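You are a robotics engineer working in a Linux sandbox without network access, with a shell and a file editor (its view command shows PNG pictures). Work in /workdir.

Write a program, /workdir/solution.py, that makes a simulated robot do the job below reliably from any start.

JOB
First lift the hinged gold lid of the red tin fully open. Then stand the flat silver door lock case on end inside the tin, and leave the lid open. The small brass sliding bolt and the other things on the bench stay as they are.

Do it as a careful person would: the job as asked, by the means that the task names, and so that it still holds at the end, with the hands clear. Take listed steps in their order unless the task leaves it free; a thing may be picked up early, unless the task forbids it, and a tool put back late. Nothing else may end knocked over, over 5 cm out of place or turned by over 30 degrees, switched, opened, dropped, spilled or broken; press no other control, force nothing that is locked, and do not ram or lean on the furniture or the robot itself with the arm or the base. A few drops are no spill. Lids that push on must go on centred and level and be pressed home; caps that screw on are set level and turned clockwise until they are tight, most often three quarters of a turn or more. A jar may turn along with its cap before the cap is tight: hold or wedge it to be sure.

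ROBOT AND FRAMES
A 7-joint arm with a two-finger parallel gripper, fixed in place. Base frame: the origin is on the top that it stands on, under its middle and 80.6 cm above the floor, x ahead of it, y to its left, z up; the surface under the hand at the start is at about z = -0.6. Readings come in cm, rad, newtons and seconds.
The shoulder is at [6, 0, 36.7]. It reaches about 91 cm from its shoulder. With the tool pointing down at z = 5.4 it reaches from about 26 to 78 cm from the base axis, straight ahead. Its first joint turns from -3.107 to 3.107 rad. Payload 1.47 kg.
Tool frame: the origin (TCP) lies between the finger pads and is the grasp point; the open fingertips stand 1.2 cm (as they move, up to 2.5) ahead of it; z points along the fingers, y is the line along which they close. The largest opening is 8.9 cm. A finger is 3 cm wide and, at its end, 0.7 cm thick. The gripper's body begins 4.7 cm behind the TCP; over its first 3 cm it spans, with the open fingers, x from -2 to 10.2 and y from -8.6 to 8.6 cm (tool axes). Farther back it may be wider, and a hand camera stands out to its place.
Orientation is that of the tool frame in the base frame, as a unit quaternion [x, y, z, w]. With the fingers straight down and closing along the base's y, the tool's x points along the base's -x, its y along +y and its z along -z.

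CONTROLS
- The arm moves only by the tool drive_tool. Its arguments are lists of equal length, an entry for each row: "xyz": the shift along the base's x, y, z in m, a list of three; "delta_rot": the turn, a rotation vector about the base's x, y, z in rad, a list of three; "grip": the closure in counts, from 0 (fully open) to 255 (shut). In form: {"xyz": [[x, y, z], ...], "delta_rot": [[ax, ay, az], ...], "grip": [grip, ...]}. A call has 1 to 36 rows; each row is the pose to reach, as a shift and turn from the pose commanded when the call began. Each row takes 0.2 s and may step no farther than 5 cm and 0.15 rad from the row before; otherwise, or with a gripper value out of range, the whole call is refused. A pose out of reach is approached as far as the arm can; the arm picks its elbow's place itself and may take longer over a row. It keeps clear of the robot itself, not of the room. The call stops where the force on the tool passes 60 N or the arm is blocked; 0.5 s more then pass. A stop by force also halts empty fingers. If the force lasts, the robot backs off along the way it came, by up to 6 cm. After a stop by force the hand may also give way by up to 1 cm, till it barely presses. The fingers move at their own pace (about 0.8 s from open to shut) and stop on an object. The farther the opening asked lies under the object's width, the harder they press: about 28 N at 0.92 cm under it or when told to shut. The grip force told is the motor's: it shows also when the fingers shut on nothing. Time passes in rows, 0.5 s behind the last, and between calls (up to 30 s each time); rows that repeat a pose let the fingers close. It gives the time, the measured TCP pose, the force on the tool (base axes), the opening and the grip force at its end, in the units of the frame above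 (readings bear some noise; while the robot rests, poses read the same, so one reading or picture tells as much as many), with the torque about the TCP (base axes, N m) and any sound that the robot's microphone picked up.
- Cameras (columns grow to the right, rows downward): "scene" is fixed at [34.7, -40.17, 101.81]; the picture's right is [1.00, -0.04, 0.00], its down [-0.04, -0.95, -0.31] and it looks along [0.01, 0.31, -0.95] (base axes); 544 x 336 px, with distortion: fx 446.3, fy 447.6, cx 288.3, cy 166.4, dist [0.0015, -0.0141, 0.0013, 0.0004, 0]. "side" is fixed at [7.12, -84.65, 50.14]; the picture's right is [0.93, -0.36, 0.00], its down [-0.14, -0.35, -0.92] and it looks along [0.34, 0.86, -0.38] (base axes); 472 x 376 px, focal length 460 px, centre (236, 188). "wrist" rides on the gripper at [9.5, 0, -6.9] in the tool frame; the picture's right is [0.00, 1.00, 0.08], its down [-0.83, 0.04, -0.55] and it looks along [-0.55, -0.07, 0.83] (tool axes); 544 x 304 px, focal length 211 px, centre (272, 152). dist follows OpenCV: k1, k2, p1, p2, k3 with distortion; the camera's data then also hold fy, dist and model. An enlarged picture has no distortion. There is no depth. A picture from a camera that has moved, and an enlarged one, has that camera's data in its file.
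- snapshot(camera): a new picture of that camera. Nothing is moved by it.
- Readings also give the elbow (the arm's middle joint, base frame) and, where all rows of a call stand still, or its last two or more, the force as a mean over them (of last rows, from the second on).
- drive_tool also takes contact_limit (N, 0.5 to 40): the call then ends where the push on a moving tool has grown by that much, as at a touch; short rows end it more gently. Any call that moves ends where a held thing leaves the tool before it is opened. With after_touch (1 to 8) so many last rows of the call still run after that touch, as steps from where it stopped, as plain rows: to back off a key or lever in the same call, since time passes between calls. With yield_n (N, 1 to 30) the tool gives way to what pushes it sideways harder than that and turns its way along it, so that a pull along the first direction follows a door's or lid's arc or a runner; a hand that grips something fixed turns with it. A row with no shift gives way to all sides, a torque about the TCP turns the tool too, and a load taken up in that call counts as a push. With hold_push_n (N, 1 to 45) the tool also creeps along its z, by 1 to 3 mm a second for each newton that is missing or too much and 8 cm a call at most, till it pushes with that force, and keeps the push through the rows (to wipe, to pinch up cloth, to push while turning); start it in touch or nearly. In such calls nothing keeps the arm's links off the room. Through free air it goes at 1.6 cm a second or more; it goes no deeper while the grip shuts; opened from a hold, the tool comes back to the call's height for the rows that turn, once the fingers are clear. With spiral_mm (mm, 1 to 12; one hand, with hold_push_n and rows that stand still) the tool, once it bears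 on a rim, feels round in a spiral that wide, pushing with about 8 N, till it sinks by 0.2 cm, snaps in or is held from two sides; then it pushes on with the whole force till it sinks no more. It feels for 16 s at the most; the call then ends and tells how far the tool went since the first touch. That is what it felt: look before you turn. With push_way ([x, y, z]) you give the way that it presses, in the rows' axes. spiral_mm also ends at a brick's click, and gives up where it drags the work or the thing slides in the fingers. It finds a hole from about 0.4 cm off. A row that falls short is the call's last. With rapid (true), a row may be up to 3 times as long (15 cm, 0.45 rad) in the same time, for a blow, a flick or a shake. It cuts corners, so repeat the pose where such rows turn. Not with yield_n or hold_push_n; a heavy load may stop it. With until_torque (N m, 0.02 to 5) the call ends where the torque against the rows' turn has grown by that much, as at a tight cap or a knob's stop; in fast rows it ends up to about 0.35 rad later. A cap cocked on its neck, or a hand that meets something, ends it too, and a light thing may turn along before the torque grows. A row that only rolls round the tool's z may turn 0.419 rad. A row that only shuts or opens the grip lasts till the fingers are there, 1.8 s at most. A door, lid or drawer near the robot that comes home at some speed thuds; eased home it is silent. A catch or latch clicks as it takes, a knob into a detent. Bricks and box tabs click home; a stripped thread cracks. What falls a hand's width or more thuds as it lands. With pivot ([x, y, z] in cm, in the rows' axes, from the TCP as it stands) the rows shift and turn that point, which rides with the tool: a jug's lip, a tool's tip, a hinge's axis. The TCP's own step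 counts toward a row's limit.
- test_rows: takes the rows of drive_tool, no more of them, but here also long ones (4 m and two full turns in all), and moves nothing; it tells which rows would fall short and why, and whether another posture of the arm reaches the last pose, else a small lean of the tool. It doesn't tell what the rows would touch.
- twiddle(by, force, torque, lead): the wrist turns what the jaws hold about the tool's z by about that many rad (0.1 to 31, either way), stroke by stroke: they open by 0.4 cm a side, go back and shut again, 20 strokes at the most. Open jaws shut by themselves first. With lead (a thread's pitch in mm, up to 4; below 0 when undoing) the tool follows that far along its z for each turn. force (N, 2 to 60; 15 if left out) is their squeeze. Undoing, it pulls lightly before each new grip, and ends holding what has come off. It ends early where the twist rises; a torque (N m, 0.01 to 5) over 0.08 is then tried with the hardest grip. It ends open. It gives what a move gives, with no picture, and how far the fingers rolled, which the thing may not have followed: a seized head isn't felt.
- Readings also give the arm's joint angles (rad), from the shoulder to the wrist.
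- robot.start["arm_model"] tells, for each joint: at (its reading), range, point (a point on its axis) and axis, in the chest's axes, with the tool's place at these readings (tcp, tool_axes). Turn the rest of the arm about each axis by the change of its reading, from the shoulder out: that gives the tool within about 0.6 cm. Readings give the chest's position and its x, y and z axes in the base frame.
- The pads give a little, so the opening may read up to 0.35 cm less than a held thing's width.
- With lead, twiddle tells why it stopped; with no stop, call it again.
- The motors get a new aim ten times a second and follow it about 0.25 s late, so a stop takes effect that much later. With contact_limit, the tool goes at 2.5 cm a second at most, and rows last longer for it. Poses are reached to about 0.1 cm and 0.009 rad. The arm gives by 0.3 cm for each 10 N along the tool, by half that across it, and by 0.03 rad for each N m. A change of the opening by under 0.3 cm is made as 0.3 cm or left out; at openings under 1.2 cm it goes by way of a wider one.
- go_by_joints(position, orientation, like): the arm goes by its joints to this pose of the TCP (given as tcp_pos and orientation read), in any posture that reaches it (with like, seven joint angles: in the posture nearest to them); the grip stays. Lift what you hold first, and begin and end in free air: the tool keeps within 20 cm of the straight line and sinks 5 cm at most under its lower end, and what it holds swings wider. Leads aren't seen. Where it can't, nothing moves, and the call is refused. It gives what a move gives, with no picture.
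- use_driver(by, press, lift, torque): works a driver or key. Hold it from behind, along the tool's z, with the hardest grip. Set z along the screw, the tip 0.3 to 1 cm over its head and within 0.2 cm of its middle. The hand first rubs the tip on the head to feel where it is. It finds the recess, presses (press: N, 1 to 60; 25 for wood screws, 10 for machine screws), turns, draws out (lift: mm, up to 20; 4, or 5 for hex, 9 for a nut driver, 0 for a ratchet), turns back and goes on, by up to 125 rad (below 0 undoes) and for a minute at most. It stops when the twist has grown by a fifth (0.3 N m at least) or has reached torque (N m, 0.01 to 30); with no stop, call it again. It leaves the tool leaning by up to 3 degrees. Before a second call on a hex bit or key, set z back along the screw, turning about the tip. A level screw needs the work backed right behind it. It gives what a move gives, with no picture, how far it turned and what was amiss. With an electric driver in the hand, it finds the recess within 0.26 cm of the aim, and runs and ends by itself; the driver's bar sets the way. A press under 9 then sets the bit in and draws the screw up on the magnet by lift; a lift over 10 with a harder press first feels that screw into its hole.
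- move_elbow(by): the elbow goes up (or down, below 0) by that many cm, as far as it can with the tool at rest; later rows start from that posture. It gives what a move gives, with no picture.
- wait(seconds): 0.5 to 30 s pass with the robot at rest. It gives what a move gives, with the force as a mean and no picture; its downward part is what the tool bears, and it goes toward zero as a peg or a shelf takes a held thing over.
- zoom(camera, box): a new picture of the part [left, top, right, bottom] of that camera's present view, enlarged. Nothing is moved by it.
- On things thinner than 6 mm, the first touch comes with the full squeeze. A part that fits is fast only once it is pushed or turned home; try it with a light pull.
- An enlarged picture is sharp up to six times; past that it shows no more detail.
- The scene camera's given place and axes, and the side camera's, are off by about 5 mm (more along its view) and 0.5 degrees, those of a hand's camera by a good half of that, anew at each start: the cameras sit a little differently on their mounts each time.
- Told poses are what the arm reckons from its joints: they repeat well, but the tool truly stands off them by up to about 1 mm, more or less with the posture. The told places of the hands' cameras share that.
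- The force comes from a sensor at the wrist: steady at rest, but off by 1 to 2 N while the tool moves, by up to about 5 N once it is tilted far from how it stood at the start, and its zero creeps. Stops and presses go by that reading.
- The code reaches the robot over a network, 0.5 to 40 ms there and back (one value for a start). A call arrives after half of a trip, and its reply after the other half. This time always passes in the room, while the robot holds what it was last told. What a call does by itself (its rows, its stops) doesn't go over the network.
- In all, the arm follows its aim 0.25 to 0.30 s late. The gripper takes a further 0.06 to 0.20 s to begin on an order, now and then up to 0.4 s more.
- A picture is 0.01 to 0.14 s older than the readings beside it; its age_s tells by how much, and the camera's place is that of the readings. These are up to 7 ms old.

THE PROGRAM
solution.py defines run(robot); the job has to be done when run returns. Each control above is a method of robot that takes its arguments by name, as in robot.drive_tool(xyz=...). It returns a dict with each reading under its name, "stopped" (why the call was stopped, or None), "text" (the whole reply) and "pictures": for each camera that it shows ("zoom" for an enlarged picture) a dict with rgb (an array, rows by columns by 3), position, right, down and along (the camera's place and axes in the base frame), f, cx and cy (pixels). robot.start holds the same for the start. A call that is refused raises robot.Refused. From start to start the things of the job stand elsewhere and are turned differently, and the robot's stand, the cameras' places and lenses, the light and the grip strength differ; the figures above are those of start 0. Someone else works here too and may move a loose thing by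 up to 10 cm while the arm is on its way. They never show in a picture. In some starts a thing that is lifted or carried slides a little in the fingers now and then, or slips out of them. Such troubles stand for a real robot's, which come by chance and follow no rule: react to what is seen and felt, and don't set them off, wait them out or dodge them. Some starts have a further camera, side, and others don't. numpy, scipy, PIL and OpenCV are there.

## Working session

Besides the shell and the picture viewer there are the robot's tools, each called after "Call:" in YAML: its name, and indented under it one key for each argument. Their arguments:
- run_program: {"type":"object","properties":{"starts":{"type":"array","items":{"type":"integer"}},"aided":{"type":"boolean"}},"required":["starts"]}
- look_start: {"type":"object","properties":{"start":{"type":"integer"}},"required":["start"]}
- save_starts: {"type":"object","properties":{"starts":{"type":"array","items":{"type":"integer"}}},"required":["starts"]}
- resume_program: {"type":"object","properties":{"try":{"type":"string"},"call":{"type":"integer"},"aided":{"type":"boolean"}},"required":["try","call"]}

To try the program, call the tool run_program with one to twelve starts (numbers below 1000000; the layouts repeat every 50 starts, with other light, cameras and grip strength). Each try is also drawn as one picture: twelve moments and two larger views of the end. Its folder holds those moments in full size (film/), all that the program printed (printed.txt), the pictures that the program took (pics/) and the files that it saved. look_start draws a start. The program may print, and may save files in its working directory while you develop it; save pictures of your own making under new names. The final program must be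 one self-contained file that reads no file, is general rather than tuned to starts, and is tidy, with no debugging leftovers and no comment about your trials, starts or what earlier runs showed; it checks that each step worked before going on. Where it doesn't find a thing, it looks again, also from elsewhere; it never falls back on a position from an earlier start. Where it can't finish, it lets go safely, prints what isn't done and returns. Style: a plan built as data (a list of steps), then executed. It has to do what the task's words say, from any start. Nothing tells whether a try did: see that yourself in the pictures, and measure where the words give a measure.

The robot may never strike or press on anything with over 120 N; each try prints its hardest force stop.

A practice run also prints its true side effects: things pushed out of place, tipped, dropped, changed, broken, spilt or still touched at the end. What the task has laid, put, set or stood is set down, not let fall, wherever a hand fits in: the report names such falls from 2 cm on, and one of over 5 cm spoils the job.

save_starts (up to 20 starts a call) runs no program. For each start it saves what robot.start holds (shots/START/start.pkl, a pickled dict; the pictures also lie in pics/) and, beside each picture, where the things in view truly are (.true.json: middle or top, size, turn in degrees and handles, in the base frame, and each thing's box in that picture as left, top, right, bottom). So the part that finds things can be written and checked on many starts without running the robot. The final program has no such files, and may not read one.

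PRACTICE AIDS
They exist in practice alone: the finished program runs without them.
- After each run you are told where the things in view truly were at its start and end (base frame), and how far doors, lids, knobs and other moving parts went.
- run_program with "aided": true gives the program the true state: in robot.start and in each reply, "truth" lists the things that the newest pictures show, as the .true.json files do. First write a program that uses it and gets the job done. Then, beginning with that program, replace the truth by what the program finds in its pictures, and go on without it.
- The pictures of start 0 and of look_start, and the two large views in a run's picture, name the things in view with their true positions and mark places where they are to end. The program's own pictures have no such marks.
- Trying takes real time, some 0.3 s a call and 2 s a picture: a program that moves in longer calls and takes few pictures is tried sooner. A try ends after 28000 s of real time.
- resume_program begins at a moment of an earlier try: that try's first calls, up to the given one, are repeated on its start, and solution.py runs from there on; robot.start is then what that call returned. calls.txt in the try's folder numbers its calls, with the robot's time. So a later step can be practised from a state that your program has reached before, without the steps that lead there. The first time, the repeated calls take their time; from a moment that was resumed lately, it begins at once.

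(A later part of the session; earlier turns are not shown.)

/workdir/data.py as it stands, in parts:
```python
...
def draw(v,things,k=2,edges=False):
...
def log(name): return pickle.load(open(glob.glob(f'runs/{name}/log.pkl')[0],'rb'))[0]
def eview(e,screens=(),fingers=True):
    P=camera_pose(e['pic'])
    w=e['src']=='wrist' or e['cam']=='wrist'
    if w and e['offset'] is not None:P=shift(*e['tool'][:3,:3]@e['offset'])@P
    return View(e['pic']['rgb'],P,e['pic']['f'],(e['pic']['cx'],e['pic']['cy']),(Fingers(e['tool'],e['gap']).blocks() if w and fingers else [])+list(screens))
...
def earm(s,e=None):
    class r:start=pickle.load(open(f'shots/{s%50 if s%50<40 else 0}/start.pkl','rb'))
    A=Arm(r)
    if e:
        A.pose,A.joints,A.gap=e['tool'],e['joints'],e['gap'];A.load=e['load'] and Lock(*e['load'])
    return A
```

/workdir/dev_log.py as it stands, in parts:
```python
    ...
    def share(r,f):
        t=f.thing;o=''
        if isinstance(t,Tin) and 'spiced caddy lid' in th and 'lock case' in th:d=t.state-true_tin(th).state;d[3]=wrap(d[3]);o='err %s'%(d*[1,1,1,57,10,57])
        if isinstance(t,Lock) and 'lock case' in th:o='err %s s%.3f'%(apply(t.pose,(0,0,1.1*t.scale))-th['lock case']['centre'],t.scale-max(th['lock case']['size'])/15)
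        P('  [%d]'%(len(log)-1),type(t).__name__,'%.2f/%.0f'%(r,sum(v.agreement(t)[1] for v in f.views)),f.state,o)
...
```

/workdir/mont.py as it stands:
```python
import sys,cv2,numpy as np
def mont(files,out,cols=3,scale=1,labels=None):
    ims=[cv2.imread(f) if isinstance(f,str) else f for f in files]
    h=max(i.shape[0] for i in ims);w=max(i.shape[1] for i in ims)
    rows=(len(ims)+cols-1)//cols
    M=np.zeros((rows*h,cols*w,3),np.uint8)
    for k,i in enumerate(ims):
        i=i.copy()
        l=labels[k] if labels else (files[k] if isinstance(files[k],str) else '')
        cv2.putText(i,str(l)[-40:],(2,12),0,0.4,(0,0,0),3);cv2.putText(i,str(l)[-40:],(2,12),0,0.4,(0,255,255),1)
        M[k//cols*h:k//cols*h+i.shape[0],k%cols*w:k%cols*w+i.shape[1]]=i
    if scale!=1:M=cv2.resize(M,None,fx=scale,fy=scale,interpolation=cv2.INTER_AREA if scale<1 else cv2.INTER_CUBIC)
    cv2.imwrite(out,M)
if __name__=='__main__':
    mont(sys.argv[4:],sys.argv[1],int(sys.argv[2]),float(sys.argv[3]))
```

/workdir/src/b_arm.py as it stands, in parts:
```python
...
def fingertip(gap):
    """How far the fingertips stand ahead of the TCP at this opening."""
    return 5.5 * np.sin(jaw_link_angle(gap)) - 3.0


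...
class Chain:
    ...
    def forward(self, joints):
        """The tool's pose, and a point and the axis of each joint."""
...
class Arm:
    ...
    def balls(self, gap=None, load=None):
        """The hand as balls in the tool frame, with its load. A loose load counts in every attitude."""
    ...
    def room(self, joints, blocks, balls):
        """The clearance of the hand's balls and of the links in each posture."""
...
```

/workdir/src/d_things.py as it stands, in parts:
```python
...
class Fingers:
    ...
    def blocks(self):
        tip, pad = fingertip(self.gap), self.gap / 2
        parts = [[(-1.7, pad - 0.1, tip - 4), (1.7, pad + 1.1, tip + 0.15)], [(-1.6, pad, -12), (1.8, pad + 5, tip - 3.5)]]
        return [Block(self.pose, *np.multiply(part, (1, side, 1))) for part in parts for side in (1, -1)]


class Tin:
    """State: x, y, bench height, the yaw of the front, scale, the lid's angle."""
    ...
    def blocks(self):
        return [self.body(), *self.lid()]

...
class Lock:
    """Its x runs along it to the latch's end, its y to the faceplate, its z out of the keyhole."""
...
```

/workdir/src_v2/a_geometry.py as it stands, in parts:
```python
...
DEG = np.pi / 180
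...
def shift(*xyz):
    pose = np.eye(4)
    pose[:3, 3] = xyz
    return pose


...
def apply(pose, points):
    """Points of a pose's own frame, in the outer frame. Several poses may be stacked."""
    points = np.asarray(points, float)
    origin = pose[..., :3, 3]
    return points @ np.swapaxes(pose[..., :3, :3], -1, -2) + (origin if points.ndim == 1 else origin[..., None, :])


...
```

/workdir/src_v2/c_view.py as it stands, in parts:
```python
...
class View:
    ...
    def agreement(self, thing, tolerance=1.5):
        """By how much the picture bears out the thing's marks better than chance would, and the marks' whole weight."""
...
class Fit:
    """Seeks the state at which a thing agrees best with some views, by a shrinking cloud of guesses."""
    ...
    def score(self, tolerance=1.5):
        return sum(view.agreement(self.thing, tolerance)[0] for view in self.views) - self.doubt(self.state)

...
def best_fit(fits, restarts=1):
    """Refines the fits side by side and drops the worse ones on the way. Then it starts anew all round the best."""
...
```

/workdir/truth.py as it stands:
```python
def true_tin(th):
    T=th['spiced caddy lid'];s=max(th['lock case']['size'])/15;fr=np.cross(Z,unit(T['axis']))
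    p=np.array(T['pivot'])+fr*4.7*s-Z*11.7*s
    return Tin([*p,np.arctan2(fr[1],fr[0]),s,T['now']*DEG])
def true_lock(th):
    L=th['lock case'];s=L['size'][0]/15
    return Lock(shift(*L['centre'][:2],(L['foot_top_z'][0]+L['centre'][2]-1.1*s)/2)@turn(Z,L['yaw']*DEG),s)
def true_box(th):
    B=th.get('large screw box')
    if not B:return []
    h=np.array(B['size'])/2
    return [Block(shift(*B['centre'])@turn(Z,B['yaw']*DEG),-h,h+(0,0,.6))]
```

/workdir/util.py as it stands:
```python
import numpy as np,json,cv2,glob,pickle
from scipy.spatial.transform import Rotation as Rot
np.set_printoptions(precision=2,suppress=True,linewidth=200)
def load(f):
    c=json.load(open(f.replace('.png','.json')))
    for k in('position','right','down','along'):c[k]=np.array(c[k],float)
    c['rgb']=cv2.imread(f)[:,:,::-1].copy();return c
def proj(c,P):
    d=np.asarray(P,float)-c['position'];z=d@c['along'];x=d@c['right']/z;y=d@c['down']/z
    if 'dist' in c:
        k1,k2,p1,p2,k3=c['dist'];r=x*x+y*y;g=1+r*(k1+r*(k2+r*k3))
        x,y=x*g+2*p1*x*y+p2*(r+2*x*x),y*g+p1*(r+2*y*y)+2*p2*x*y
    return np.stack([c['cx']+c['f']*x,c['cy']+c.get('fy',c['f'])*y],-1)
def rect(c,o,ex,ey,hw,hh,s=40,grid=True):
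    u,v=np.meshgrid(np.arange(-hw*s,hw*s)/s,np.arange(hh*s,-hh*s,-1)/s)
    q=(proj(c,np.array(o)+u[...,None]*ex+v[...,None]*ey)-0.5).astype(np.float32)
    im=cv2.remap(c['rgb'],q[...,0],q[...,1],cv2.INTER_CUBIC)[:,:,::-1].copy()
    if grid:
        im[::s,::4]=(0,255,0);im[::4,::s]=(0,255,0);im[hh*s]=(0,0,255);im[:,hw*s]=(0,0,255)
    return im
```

```bash
cd /workdir && sed -n 9,200p runs/016_start14/dev.txt | grep -v "Lock 0" | cut -c1-170; echo; sed -n 3,40p runs/016_start15/dev.txt | cut -c1-170
```

```text
swing_lid #24 53s
  width 3.0 to 108 c2.8 [-0.97 -0.   -0.26]
  [11] Tin 0.53/86 [ 13.11 -55.96   0.09   0.49   1.02  -0.01] err [ 0.03  0.06  0.14 -0.37  0.04 -0.45]
  [12] Tin 0.56/71 [ 13.1  -55.96   0.1    0.5    1.02  -0.02] err [ 0.02  0.06  0.16 -0.14  0.04 -1.12]
  gap 3.04
find_tin #44 101s
  [14] Tin 0.41/195 [ 13.07 -56.16  -0.08   0.49   1.02   1.82] err [-0.2  -0.46 -0.02  4.41  0.06 44.42]
pick_lock #52 113s
  end -1 dip 45 lean 0 swing 0 c3.8
  stop#62 drive_tool in row 18: TOUCH [40.1, -50.64, 2.54] [-1.4, -0.3, 1.5] [0.11, -0.09, 0.12]
  gap 5.35
stand_lock #70 159s
  c2.7 short 0.0 [-0.73  0.04 -0.68]
  [20] Tin 0.30/36 [ 12.42 -55.94   0.06   0.47   1.02   1.82] err [-0.05  0.06  0.11  3.49  0.06 43.33]
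>> Could not stand the lock case in the tin: the tin is not where it was
find_tin #81 180s
  [22] Tin 0.49/264 [ 13.61 -55.51   0.04   0.4    1.02   0.94] err [-0.16 -0.01  0.1  -0.67  0.04 -0.13]
swing_lid #93 200s
  stop#100 drive_tool in row 5: TOUCH [39.82, -50.43, 2.69] [-0.9, -0.7, -1.0] [0.04, -0.11, 0.12]
  stop#101 drive_tool in row 3: TOUCH [39.83, -50.4, 2.69] [-1.5, 0.2, -0.9] [0.07, -0.13, 0.14]
  left 2.65 [-1.5  0.2 -0.9]
  width 0.6 to 108 c0.5 [-1. -0. -0.]
  [23] Tin 0.41/108 [ 13.71 -55.47   0.1    0.41   1.02   0.95] err [-0.06  0.03  0.16 -0.14  0.06  0.3 ]
  [24] Tin 0.47/93 [ 13.66 -55.5    0.07   0.4    1.02   0.95] err [-0.11  0.    0.12 -0.47  0.05  0.14]
  gap 0.79
find_tin #119 263s
  [26] Tin 0.51/239 [ 13.51 -55.66   0.13   0.38   1.01   1.83] err [-0.1   0.04  0.18 -0.66  0.01 -0.04]
find_lock #126 272s
  [28] Carton 0.51/158 [ 54.9  -44.17   0.09   1.38  17.61  13.05   8.75] 
pick_lock #133 284s
  end -1 dip 45 lean 0 swing 0 c3.7
  stop#144 drive_tool in row 18: TOUCH [40.01, -50.79, 2.54] [-1.5, -0.5, 1.2] [0.1, -0.09, 0.16]
  stop#145 drive_tool in row 3: TOUCH [40.0, -50.79, 2.54] [-1.5, -0.4, 1.7] [0.12, -0.07, 0.16]
  left 0.30 [-1.5 -0.4  1.7]
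  gap 5.33
stand_lock #152 325s
  c3.0 short 0.0 [-0.71 -0.05 -0.7 ]
  [34] Tin 0.48/31 [ 13.56 -55.68   0.11   0.38   1.01   1.83] err [-0.05  0.02  0.17 -0.4   0.01 -0.08]
  [35] Tin 0.51/52 [ 13.58 -55.69   0.18   0.38   1.01   1.83] err [-0.03  0.    0.23 -0.62  0.02 -0.12]
  stop#166 drive_tool in row 17: TOUCH [15.38, -55.07, 13.04] [0.5, -1.4, -3.5] [0.17, 0.03, -0.15]
  stop#167 drive_tool in row 4: TOUCH [15.38, -55.07, 13.03] [0.8, -1.2, -3.5] [0.14, 0.06, -0.13]
  left 0.60 [ 0.8 -1.2 -3.5]
find_tin #171 378s
  [37] Tin 0.50/242 [ 13.51 -55.63   0.1    0.38   1.01   1.83] err [-0.09 -0.05  0.15 -0.65  0.01 -0.19]
find_lock #178 388s
>> Done: the lid is open and the lock case stands in the tin.
end #184 400s

find_tin #3 5s
  [6] Tin 0.43/191 [ 21.93 -57.27  -0.12   5.62   1.06   0.02] err [-0.07  0.02  0.14 -0.31 -0.1   1.42]
find_lock #13 26s
  [9] Lock 0.54/80 [ 52.07 -48.73  -0.1    5.49   1.07] err [-0.33  0.07  0.17] s-0.008
  [10] Lock 0.34/151 [ 52.09 -48.78   0.23   5.48   1.05] err [-0.31  0.02  0.48] s-0.022
  [10] Carton 0.41/139 [ 59.31 -36.68   0.19   2.14  17.25  12.93   8.62] 
swing_lid #25 58s
  width 3.2 to 108 c2.5 [-0. -0. -1.]
  [11] Tin 0.66/34 [ 22.   -57.32  -0.15   5.62   1.06   0.02] err [ 0.01 -0.04  0.11 -0.4  -0.1   1.18]
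  stop#34 drive_tool in row 8: TOUCH [27.02, -61.23, 15.34] [-0.2, -0.6, 0.3] [0.04, -0.04, 0.02]
  stop#35 drive_tool in row 3: TOUCH [26.96, -61.29, 15.36] [0.0, -0.2, 0.8] [0.06, 0.05, 0.01]
  left 1.15 [ 0.  -0.2  0.8]
>> Could not open the lid fully: the lid is not where it was
find_tin #38 82s
  [13] Tin 0.43/188 [ 21.96 -57.46  -0.15   5.63   1.06   0.01] err [-0.11 -0.05  0.11  0.58 -0.09  0.66]
swing_lid #46 94s
  width 3.2 to 108 c2.5 [-0.  0. -1.]
  [14] Tin 0.66/34 [ 22.14 -57.47  -0.13   5.62   1.06   0.02] err [ 0.07 -0.05  0.13  0.02 -0.09  0.87]
  stop#55 drive_tool in row 8: TOUCH [27.07, -61.51, 15.32] [-0.2, -0.7, 0.3] [0.12, -0.01, 0.01]
  stop#56 drive_tool in row 3: TOUCH [27.1, -61.47, 15.32] [0.0, -0.7, 0.4] [0.1, -0.04, 0.01]
  left 1.29 [ 0.  -0.7  0.4]
>> Could not open the lid fully: the lid is not where it was
find_tin #59 114s
  [16] Tin 0.44/188 [ 22.05 -57.47  -0.19   5.61   1.07  -0.  ] err [-0.08 -0.1   0.07  0.17 -0.03 -0.18]
swing_lid #67 125s
  width 3.2 to 68 c5.3 [-0.  0. -1.]
  [17] Tin 0.57/79 [ 22.12 -57.31  -0.17   5.6    1.07   0.  ] err [-0.    0.06  0.09 -0.12 -0.03  0.03]
  [18] Tin 0.50/60 [ 22.06 -57.31  -0.22   5.61   1.07  -0.01] err [-0.06  0.06  0.03  0.22 -0.05 -0.75]
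  gap 3.19
find_tin #84 156s
  [20] Tin 0.51/185 [ 21.89 -57.32   0.02   5.61   1.07   1.16] err [-0.04  0.15  0.28  0.59 -0.08 -1.55]
swing_lid #95 172s
  width 0.6 to 108 c0.8 [-0.5  -0.87  0.  ]
  [21] Tin 0.49/76 [ 21.89 -57.42   0.02   5.59   1.07   1.17] err [-0.03  0.05  0.28 -0.53 -0.08 -0.99]
  [22] Tin 0.47/75 [ 21.89 -57.53  -0.06   5.6    1.06   1.18] err [-0.04 -0.06  0.2  -0.3  -0.1  -0.45]
  gap 0.84
find_tin #110 199s
  [24] Tin 0.50/216 [ 21.78 -57.23   0.23   5.61   1.06   1.83] err [-0.04  0.24  0.49  0.4  -0.15 -0.04]
```

```bash
cd /workdir && cat > t5.py <<'E'
from data import *
L=log('016_start14')
t=Tin([13.07,-56.16,-0.08,0.49,1.02,1.82])
ims=[]
for i in (12,13,14,20):
    e=L[i];v=eview(e);print(i,true_tin(e['th']).state,[x['name'] for x in e['truth'] if 'caddy' in x['name']],v.agreement(t),v.agreement(true_tin(e['th'])))
    ims.append(draw(v,[t] if i>12 else [],1.5))
mont(ims,'m.png',2,1,[12,13,14,20])
E
python t5.py; sed -n 30,46p runs/016_start14/calls.txt; head -3 runs/016_start15/dev.txt
```

```text
12 [ 13.08 -56.02  -0.06   0.5    1.01  -0.  ] ['spiced caddy lid', 'spiced tea caddy'] [ 6.38 74.65] [36.52 71.17]
13 [ 13.1  -56.16  -0.06   0.49   1.01   1.81] ['spiced caddy lid', 'spiced tea caddy'] [47.11 88.26] [44.77 88.16]
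14 [ 13.27 -55.7   -0.06   0.41   1.01   1.04] ['spiced caddy lid', 'spiced tea caddy'] [ 28.94 106.26] [ 52.52 127.78]
20 [ 12.47 -56.    -0.06   0.41   1.01   1.06] ['spiced caddy lid', 'spiced tea caddy'] [ 2.72 62.14] [ 7.98 65.6 ]
30 52.4 s go_by_joints
31 52.5 s test_rows
32 53.4 s drive_tool
33 57.0 s drive_tool
34 58.0 s wait
35 58.0 s snapshot
36 60.5 s drive_tool
37 61.5 s wait
38 61.5 s snapshot
39 62.9 s drive_tool
40 70.7 s drive_tool
41 71.7 s drive_tool
42 72.4 s drive_tool
43 74.6 s drive_tool
44 77.2 s drive_tool
45 79.4 s go_by_joints
46 80.7 s drive_tool
calibrate #0 0s
  [3] Fingers 0.68/24 [-0.08 -0.03 -0.28] 
find_tin #3 5s
```

View /workdir/m.png

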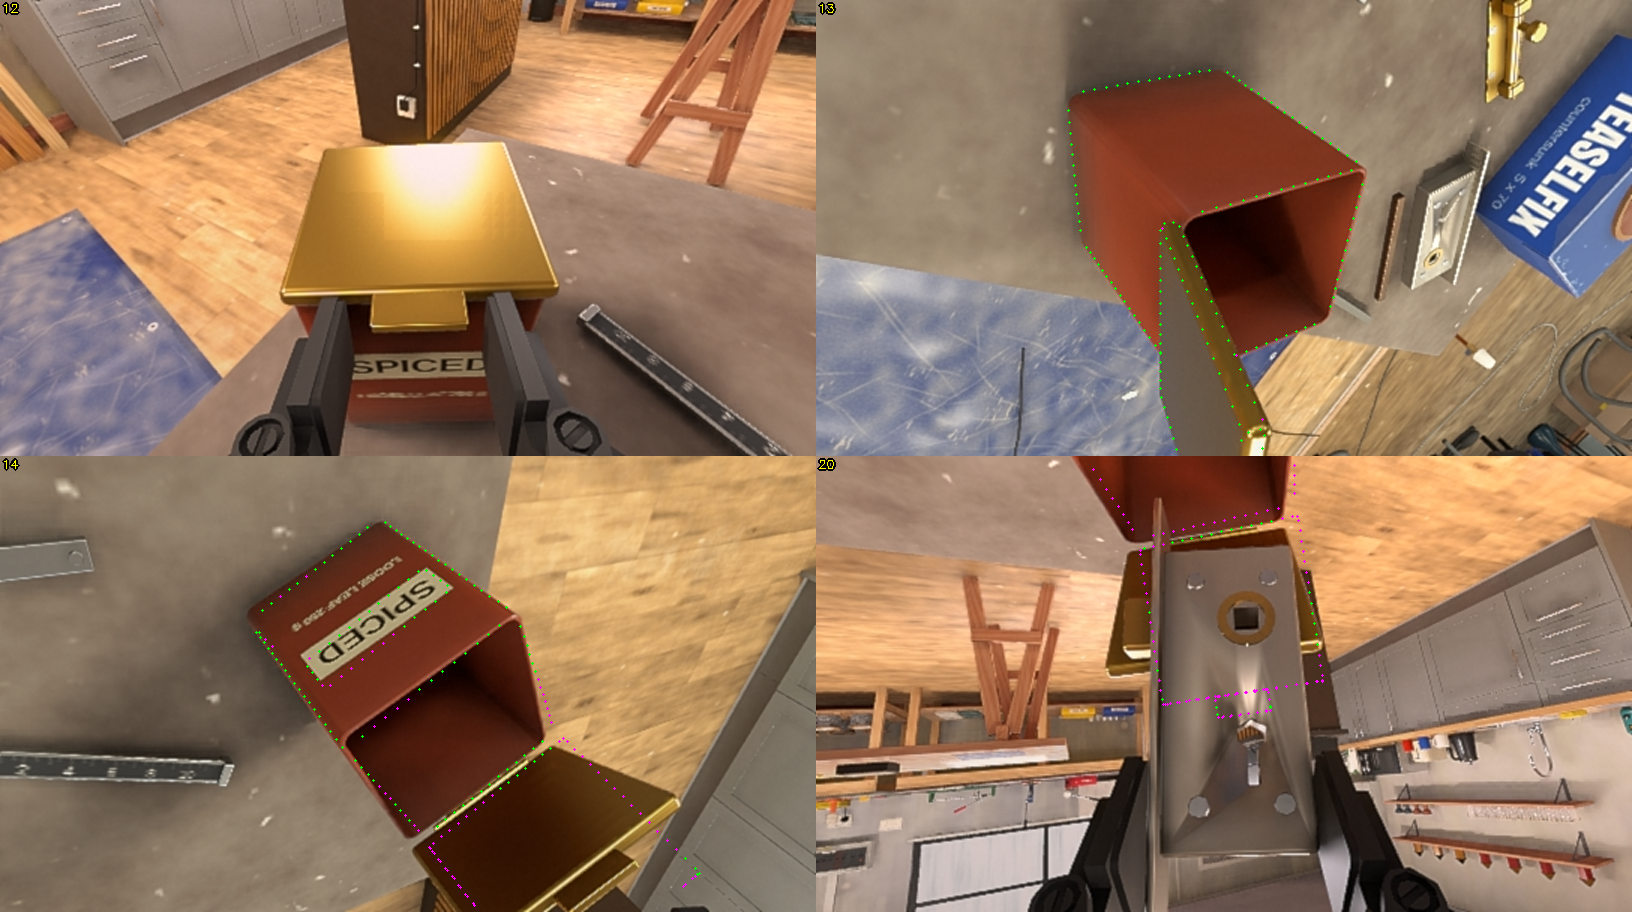

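```bash
cd /workdir && sed -n 46,56p runs/016_start14/calls.txt; cat > t6.py <<'E'
from data import *
L=log('016_start14');a,b=L[13],L[14];A=earm(14,a);print(a['tin'],a['joints'],b['joints'])
t=true_tin(a['th'])
J=np.linspace(a['joints'],b['joints'],11)
print(A.room(J,t.blocks(),A.balls()));print(A.chain.forward(J)[0][:,:3,3])
E
python t6.py
```

```text
46 80.7 s drive_tool
47 81.8 s wait
48 81.8 s zoom
49 84.0 s go_by_joints
50 86.1 s go_by_joints
51 87.1 s wait
52 87.1 s zoom
53 97.9 s drive_tool
54 99.8 s go_by_joints
55 99.8 s test_rows
56 104.0 s drive_tool
[ 12.97 -56.08   0.06   0.49   1.02  -0.01] [-1.89  0.53  0.02  1.61  0.56  1.29  2.06] [-1.3  -0.    0.12  2.43 -1.01  0.52 -0.34]
[ 5.2   4.45  2.16 -0.44 -0.4   2.8   5.96  4.45  6.45 10.11 12.57]
[[  0.54 -55.24  24.24]
 [  1.37 -53.52  22.94]
 [  2.03 -52.18  22.15]
 [  2.74 -51.25  21.83]
 [  3.7  -50.7   21.88]
 [  5.08 -50.41  22.22]
 [  7.02 -50.21  22.73]
 [  9.56 -49.88  23.3 ]
 [ 12.66 -49.2   23.81]
 [ 16.21 -47.94  24.15]
 [ 19.99 -45.93  24.24]]
```

```bash
cd /workdir && cp -r src src_v3 && cat > t7.py <<'E'
from data import *
def fh(view, tool, load, droops):
    pads = tool @ shift(-0.8, 0, fingertip(load.width) - 0.8)
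    build = partial(moved_lock, lock=Lock(tool @ load.pose, load.scale), pivot=pads)
    prior = np.zeros(6), np.array([1.5, 0.2, 1.5, 0.05, 3, 0.05])
    return best_fit(Fit(build, (x, 0, z, 0, droop * DEG, 0), (0.4, 0.1, 0.4, 0.015, 0.08, 0.015), [view], prior)
                    for droop in droops for x, z in ((0, 0), (-0.6, 0.6), (0.7, 0.7), (1.2, 1.4), (-0.6, -0.6)))
L=log('016_start19');ims=[]
for i,k in ((17,17),(18,17),(27,26),(28,26),(29,26)):
    e=L[i];v=eview(e);ld=Lock(*L[k]['load'])
    for dr in (range(-50,41,10),range(-110,-50,10),range(-160,-110,10)):
        f=fh(v,e['tool'],ld,dr);t=f.thing
        print(i,'%.2f %.1f'%(f.share(),f.score()),v.agreement(t),f.state,apply(t.pose,(0,0,1.1*t.scale))-e['th']['lock case']['centre'])
        if (i,dr[0]) in((27,-110),(28,-110),(18,-160),(29,-110)):ims.append(draw(v,[t],1.5))
mont(ims,'m.png',2)
E
python t7.py
```

```text
17 0.49 37.5 [37.58 76.43] [-0.19  0.01  0.3  -0.   -0.1   0.01] [ 0.    0.02 -0.12]
17 0.29 7.6 [ 8.57 29.58] [ 0.25 -0.15  0.2  -0.01 -1.76  0.01] [-5.13  0.12 -3.46]
17 0.13 5.7 [ 6.74 53.39] [-0.54 -0.08 -0.25 -0.01 -2.26  0.01] [-7.97  0.04 -2.69]
18 0.22 12.7 [15.34 68.46] [ 0.78 -0.23  0.74  0.03  0.11 -0.03] [ -2.76   0.06 -10.85]
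18 0.33 11.6 [12.91 38.94] [ 0.58  0.04  1.44 -0.   -1.35  0.  ] [ 2.84  1.11 -8.23]
18 0.41 12.2 [14.04 34.03] [-1.09  0.09 -0.71 -0.   -2.81 -0.  ] [ 0.45  0.24 -0.14]
27 0.43 14.6 [15.55 36.18] [-1.19 -0.03  0.01 -0.01 -1.6  -0.01] [ 0.49  0.06 -0.07]
27 0.43 14.5 [15.55 36.18] [-1.19 -0.03  0.01 -0.01 -1.6  -0.01] [ 0.49  0.07 -0.07]
27 0.43 14.7 [15.65 36.3 ] [-1.17 -0.03 -0.   -0.01 -1.6  -0.01] [ 0.47  0.06 -0.07]
28 0.20 13.5 [14.78 75.48] [-1.45 -0.06 -0.18  0.01  0.12 -0.02] [-4.89  0.27 -3.58]
28 0.52 17.1 [18.13 34.94] [-1.27 -0.    0.1  -0.01 -1.6  -0.01] [ 0.65  0.   -0.08]
28 0.52 17.0 [18.1  34.95] [-1.28 -0.    0.11 -0.01 -1.6  -0.01] [ 0.66  0.01 -0.08]
29 0.20 14.0 [14.64 72.24] [-0.64 -0.03 -0.58 -0.01 -0.06 -0.03] [-4.99  0.33 -3.81]
29 0.50 16.4 [17.47 35.06] [-1.29 -0.03  0.11 -0.01 -1.6  -0.01] [ 0.65 -0.09 -0.03]
29 0.50 16.3 [17.46 35.05] [-1.29 -0.03  0.11 -0.01 -1.6  -0.01] [ 0.65 -0.09 -0.03]
```

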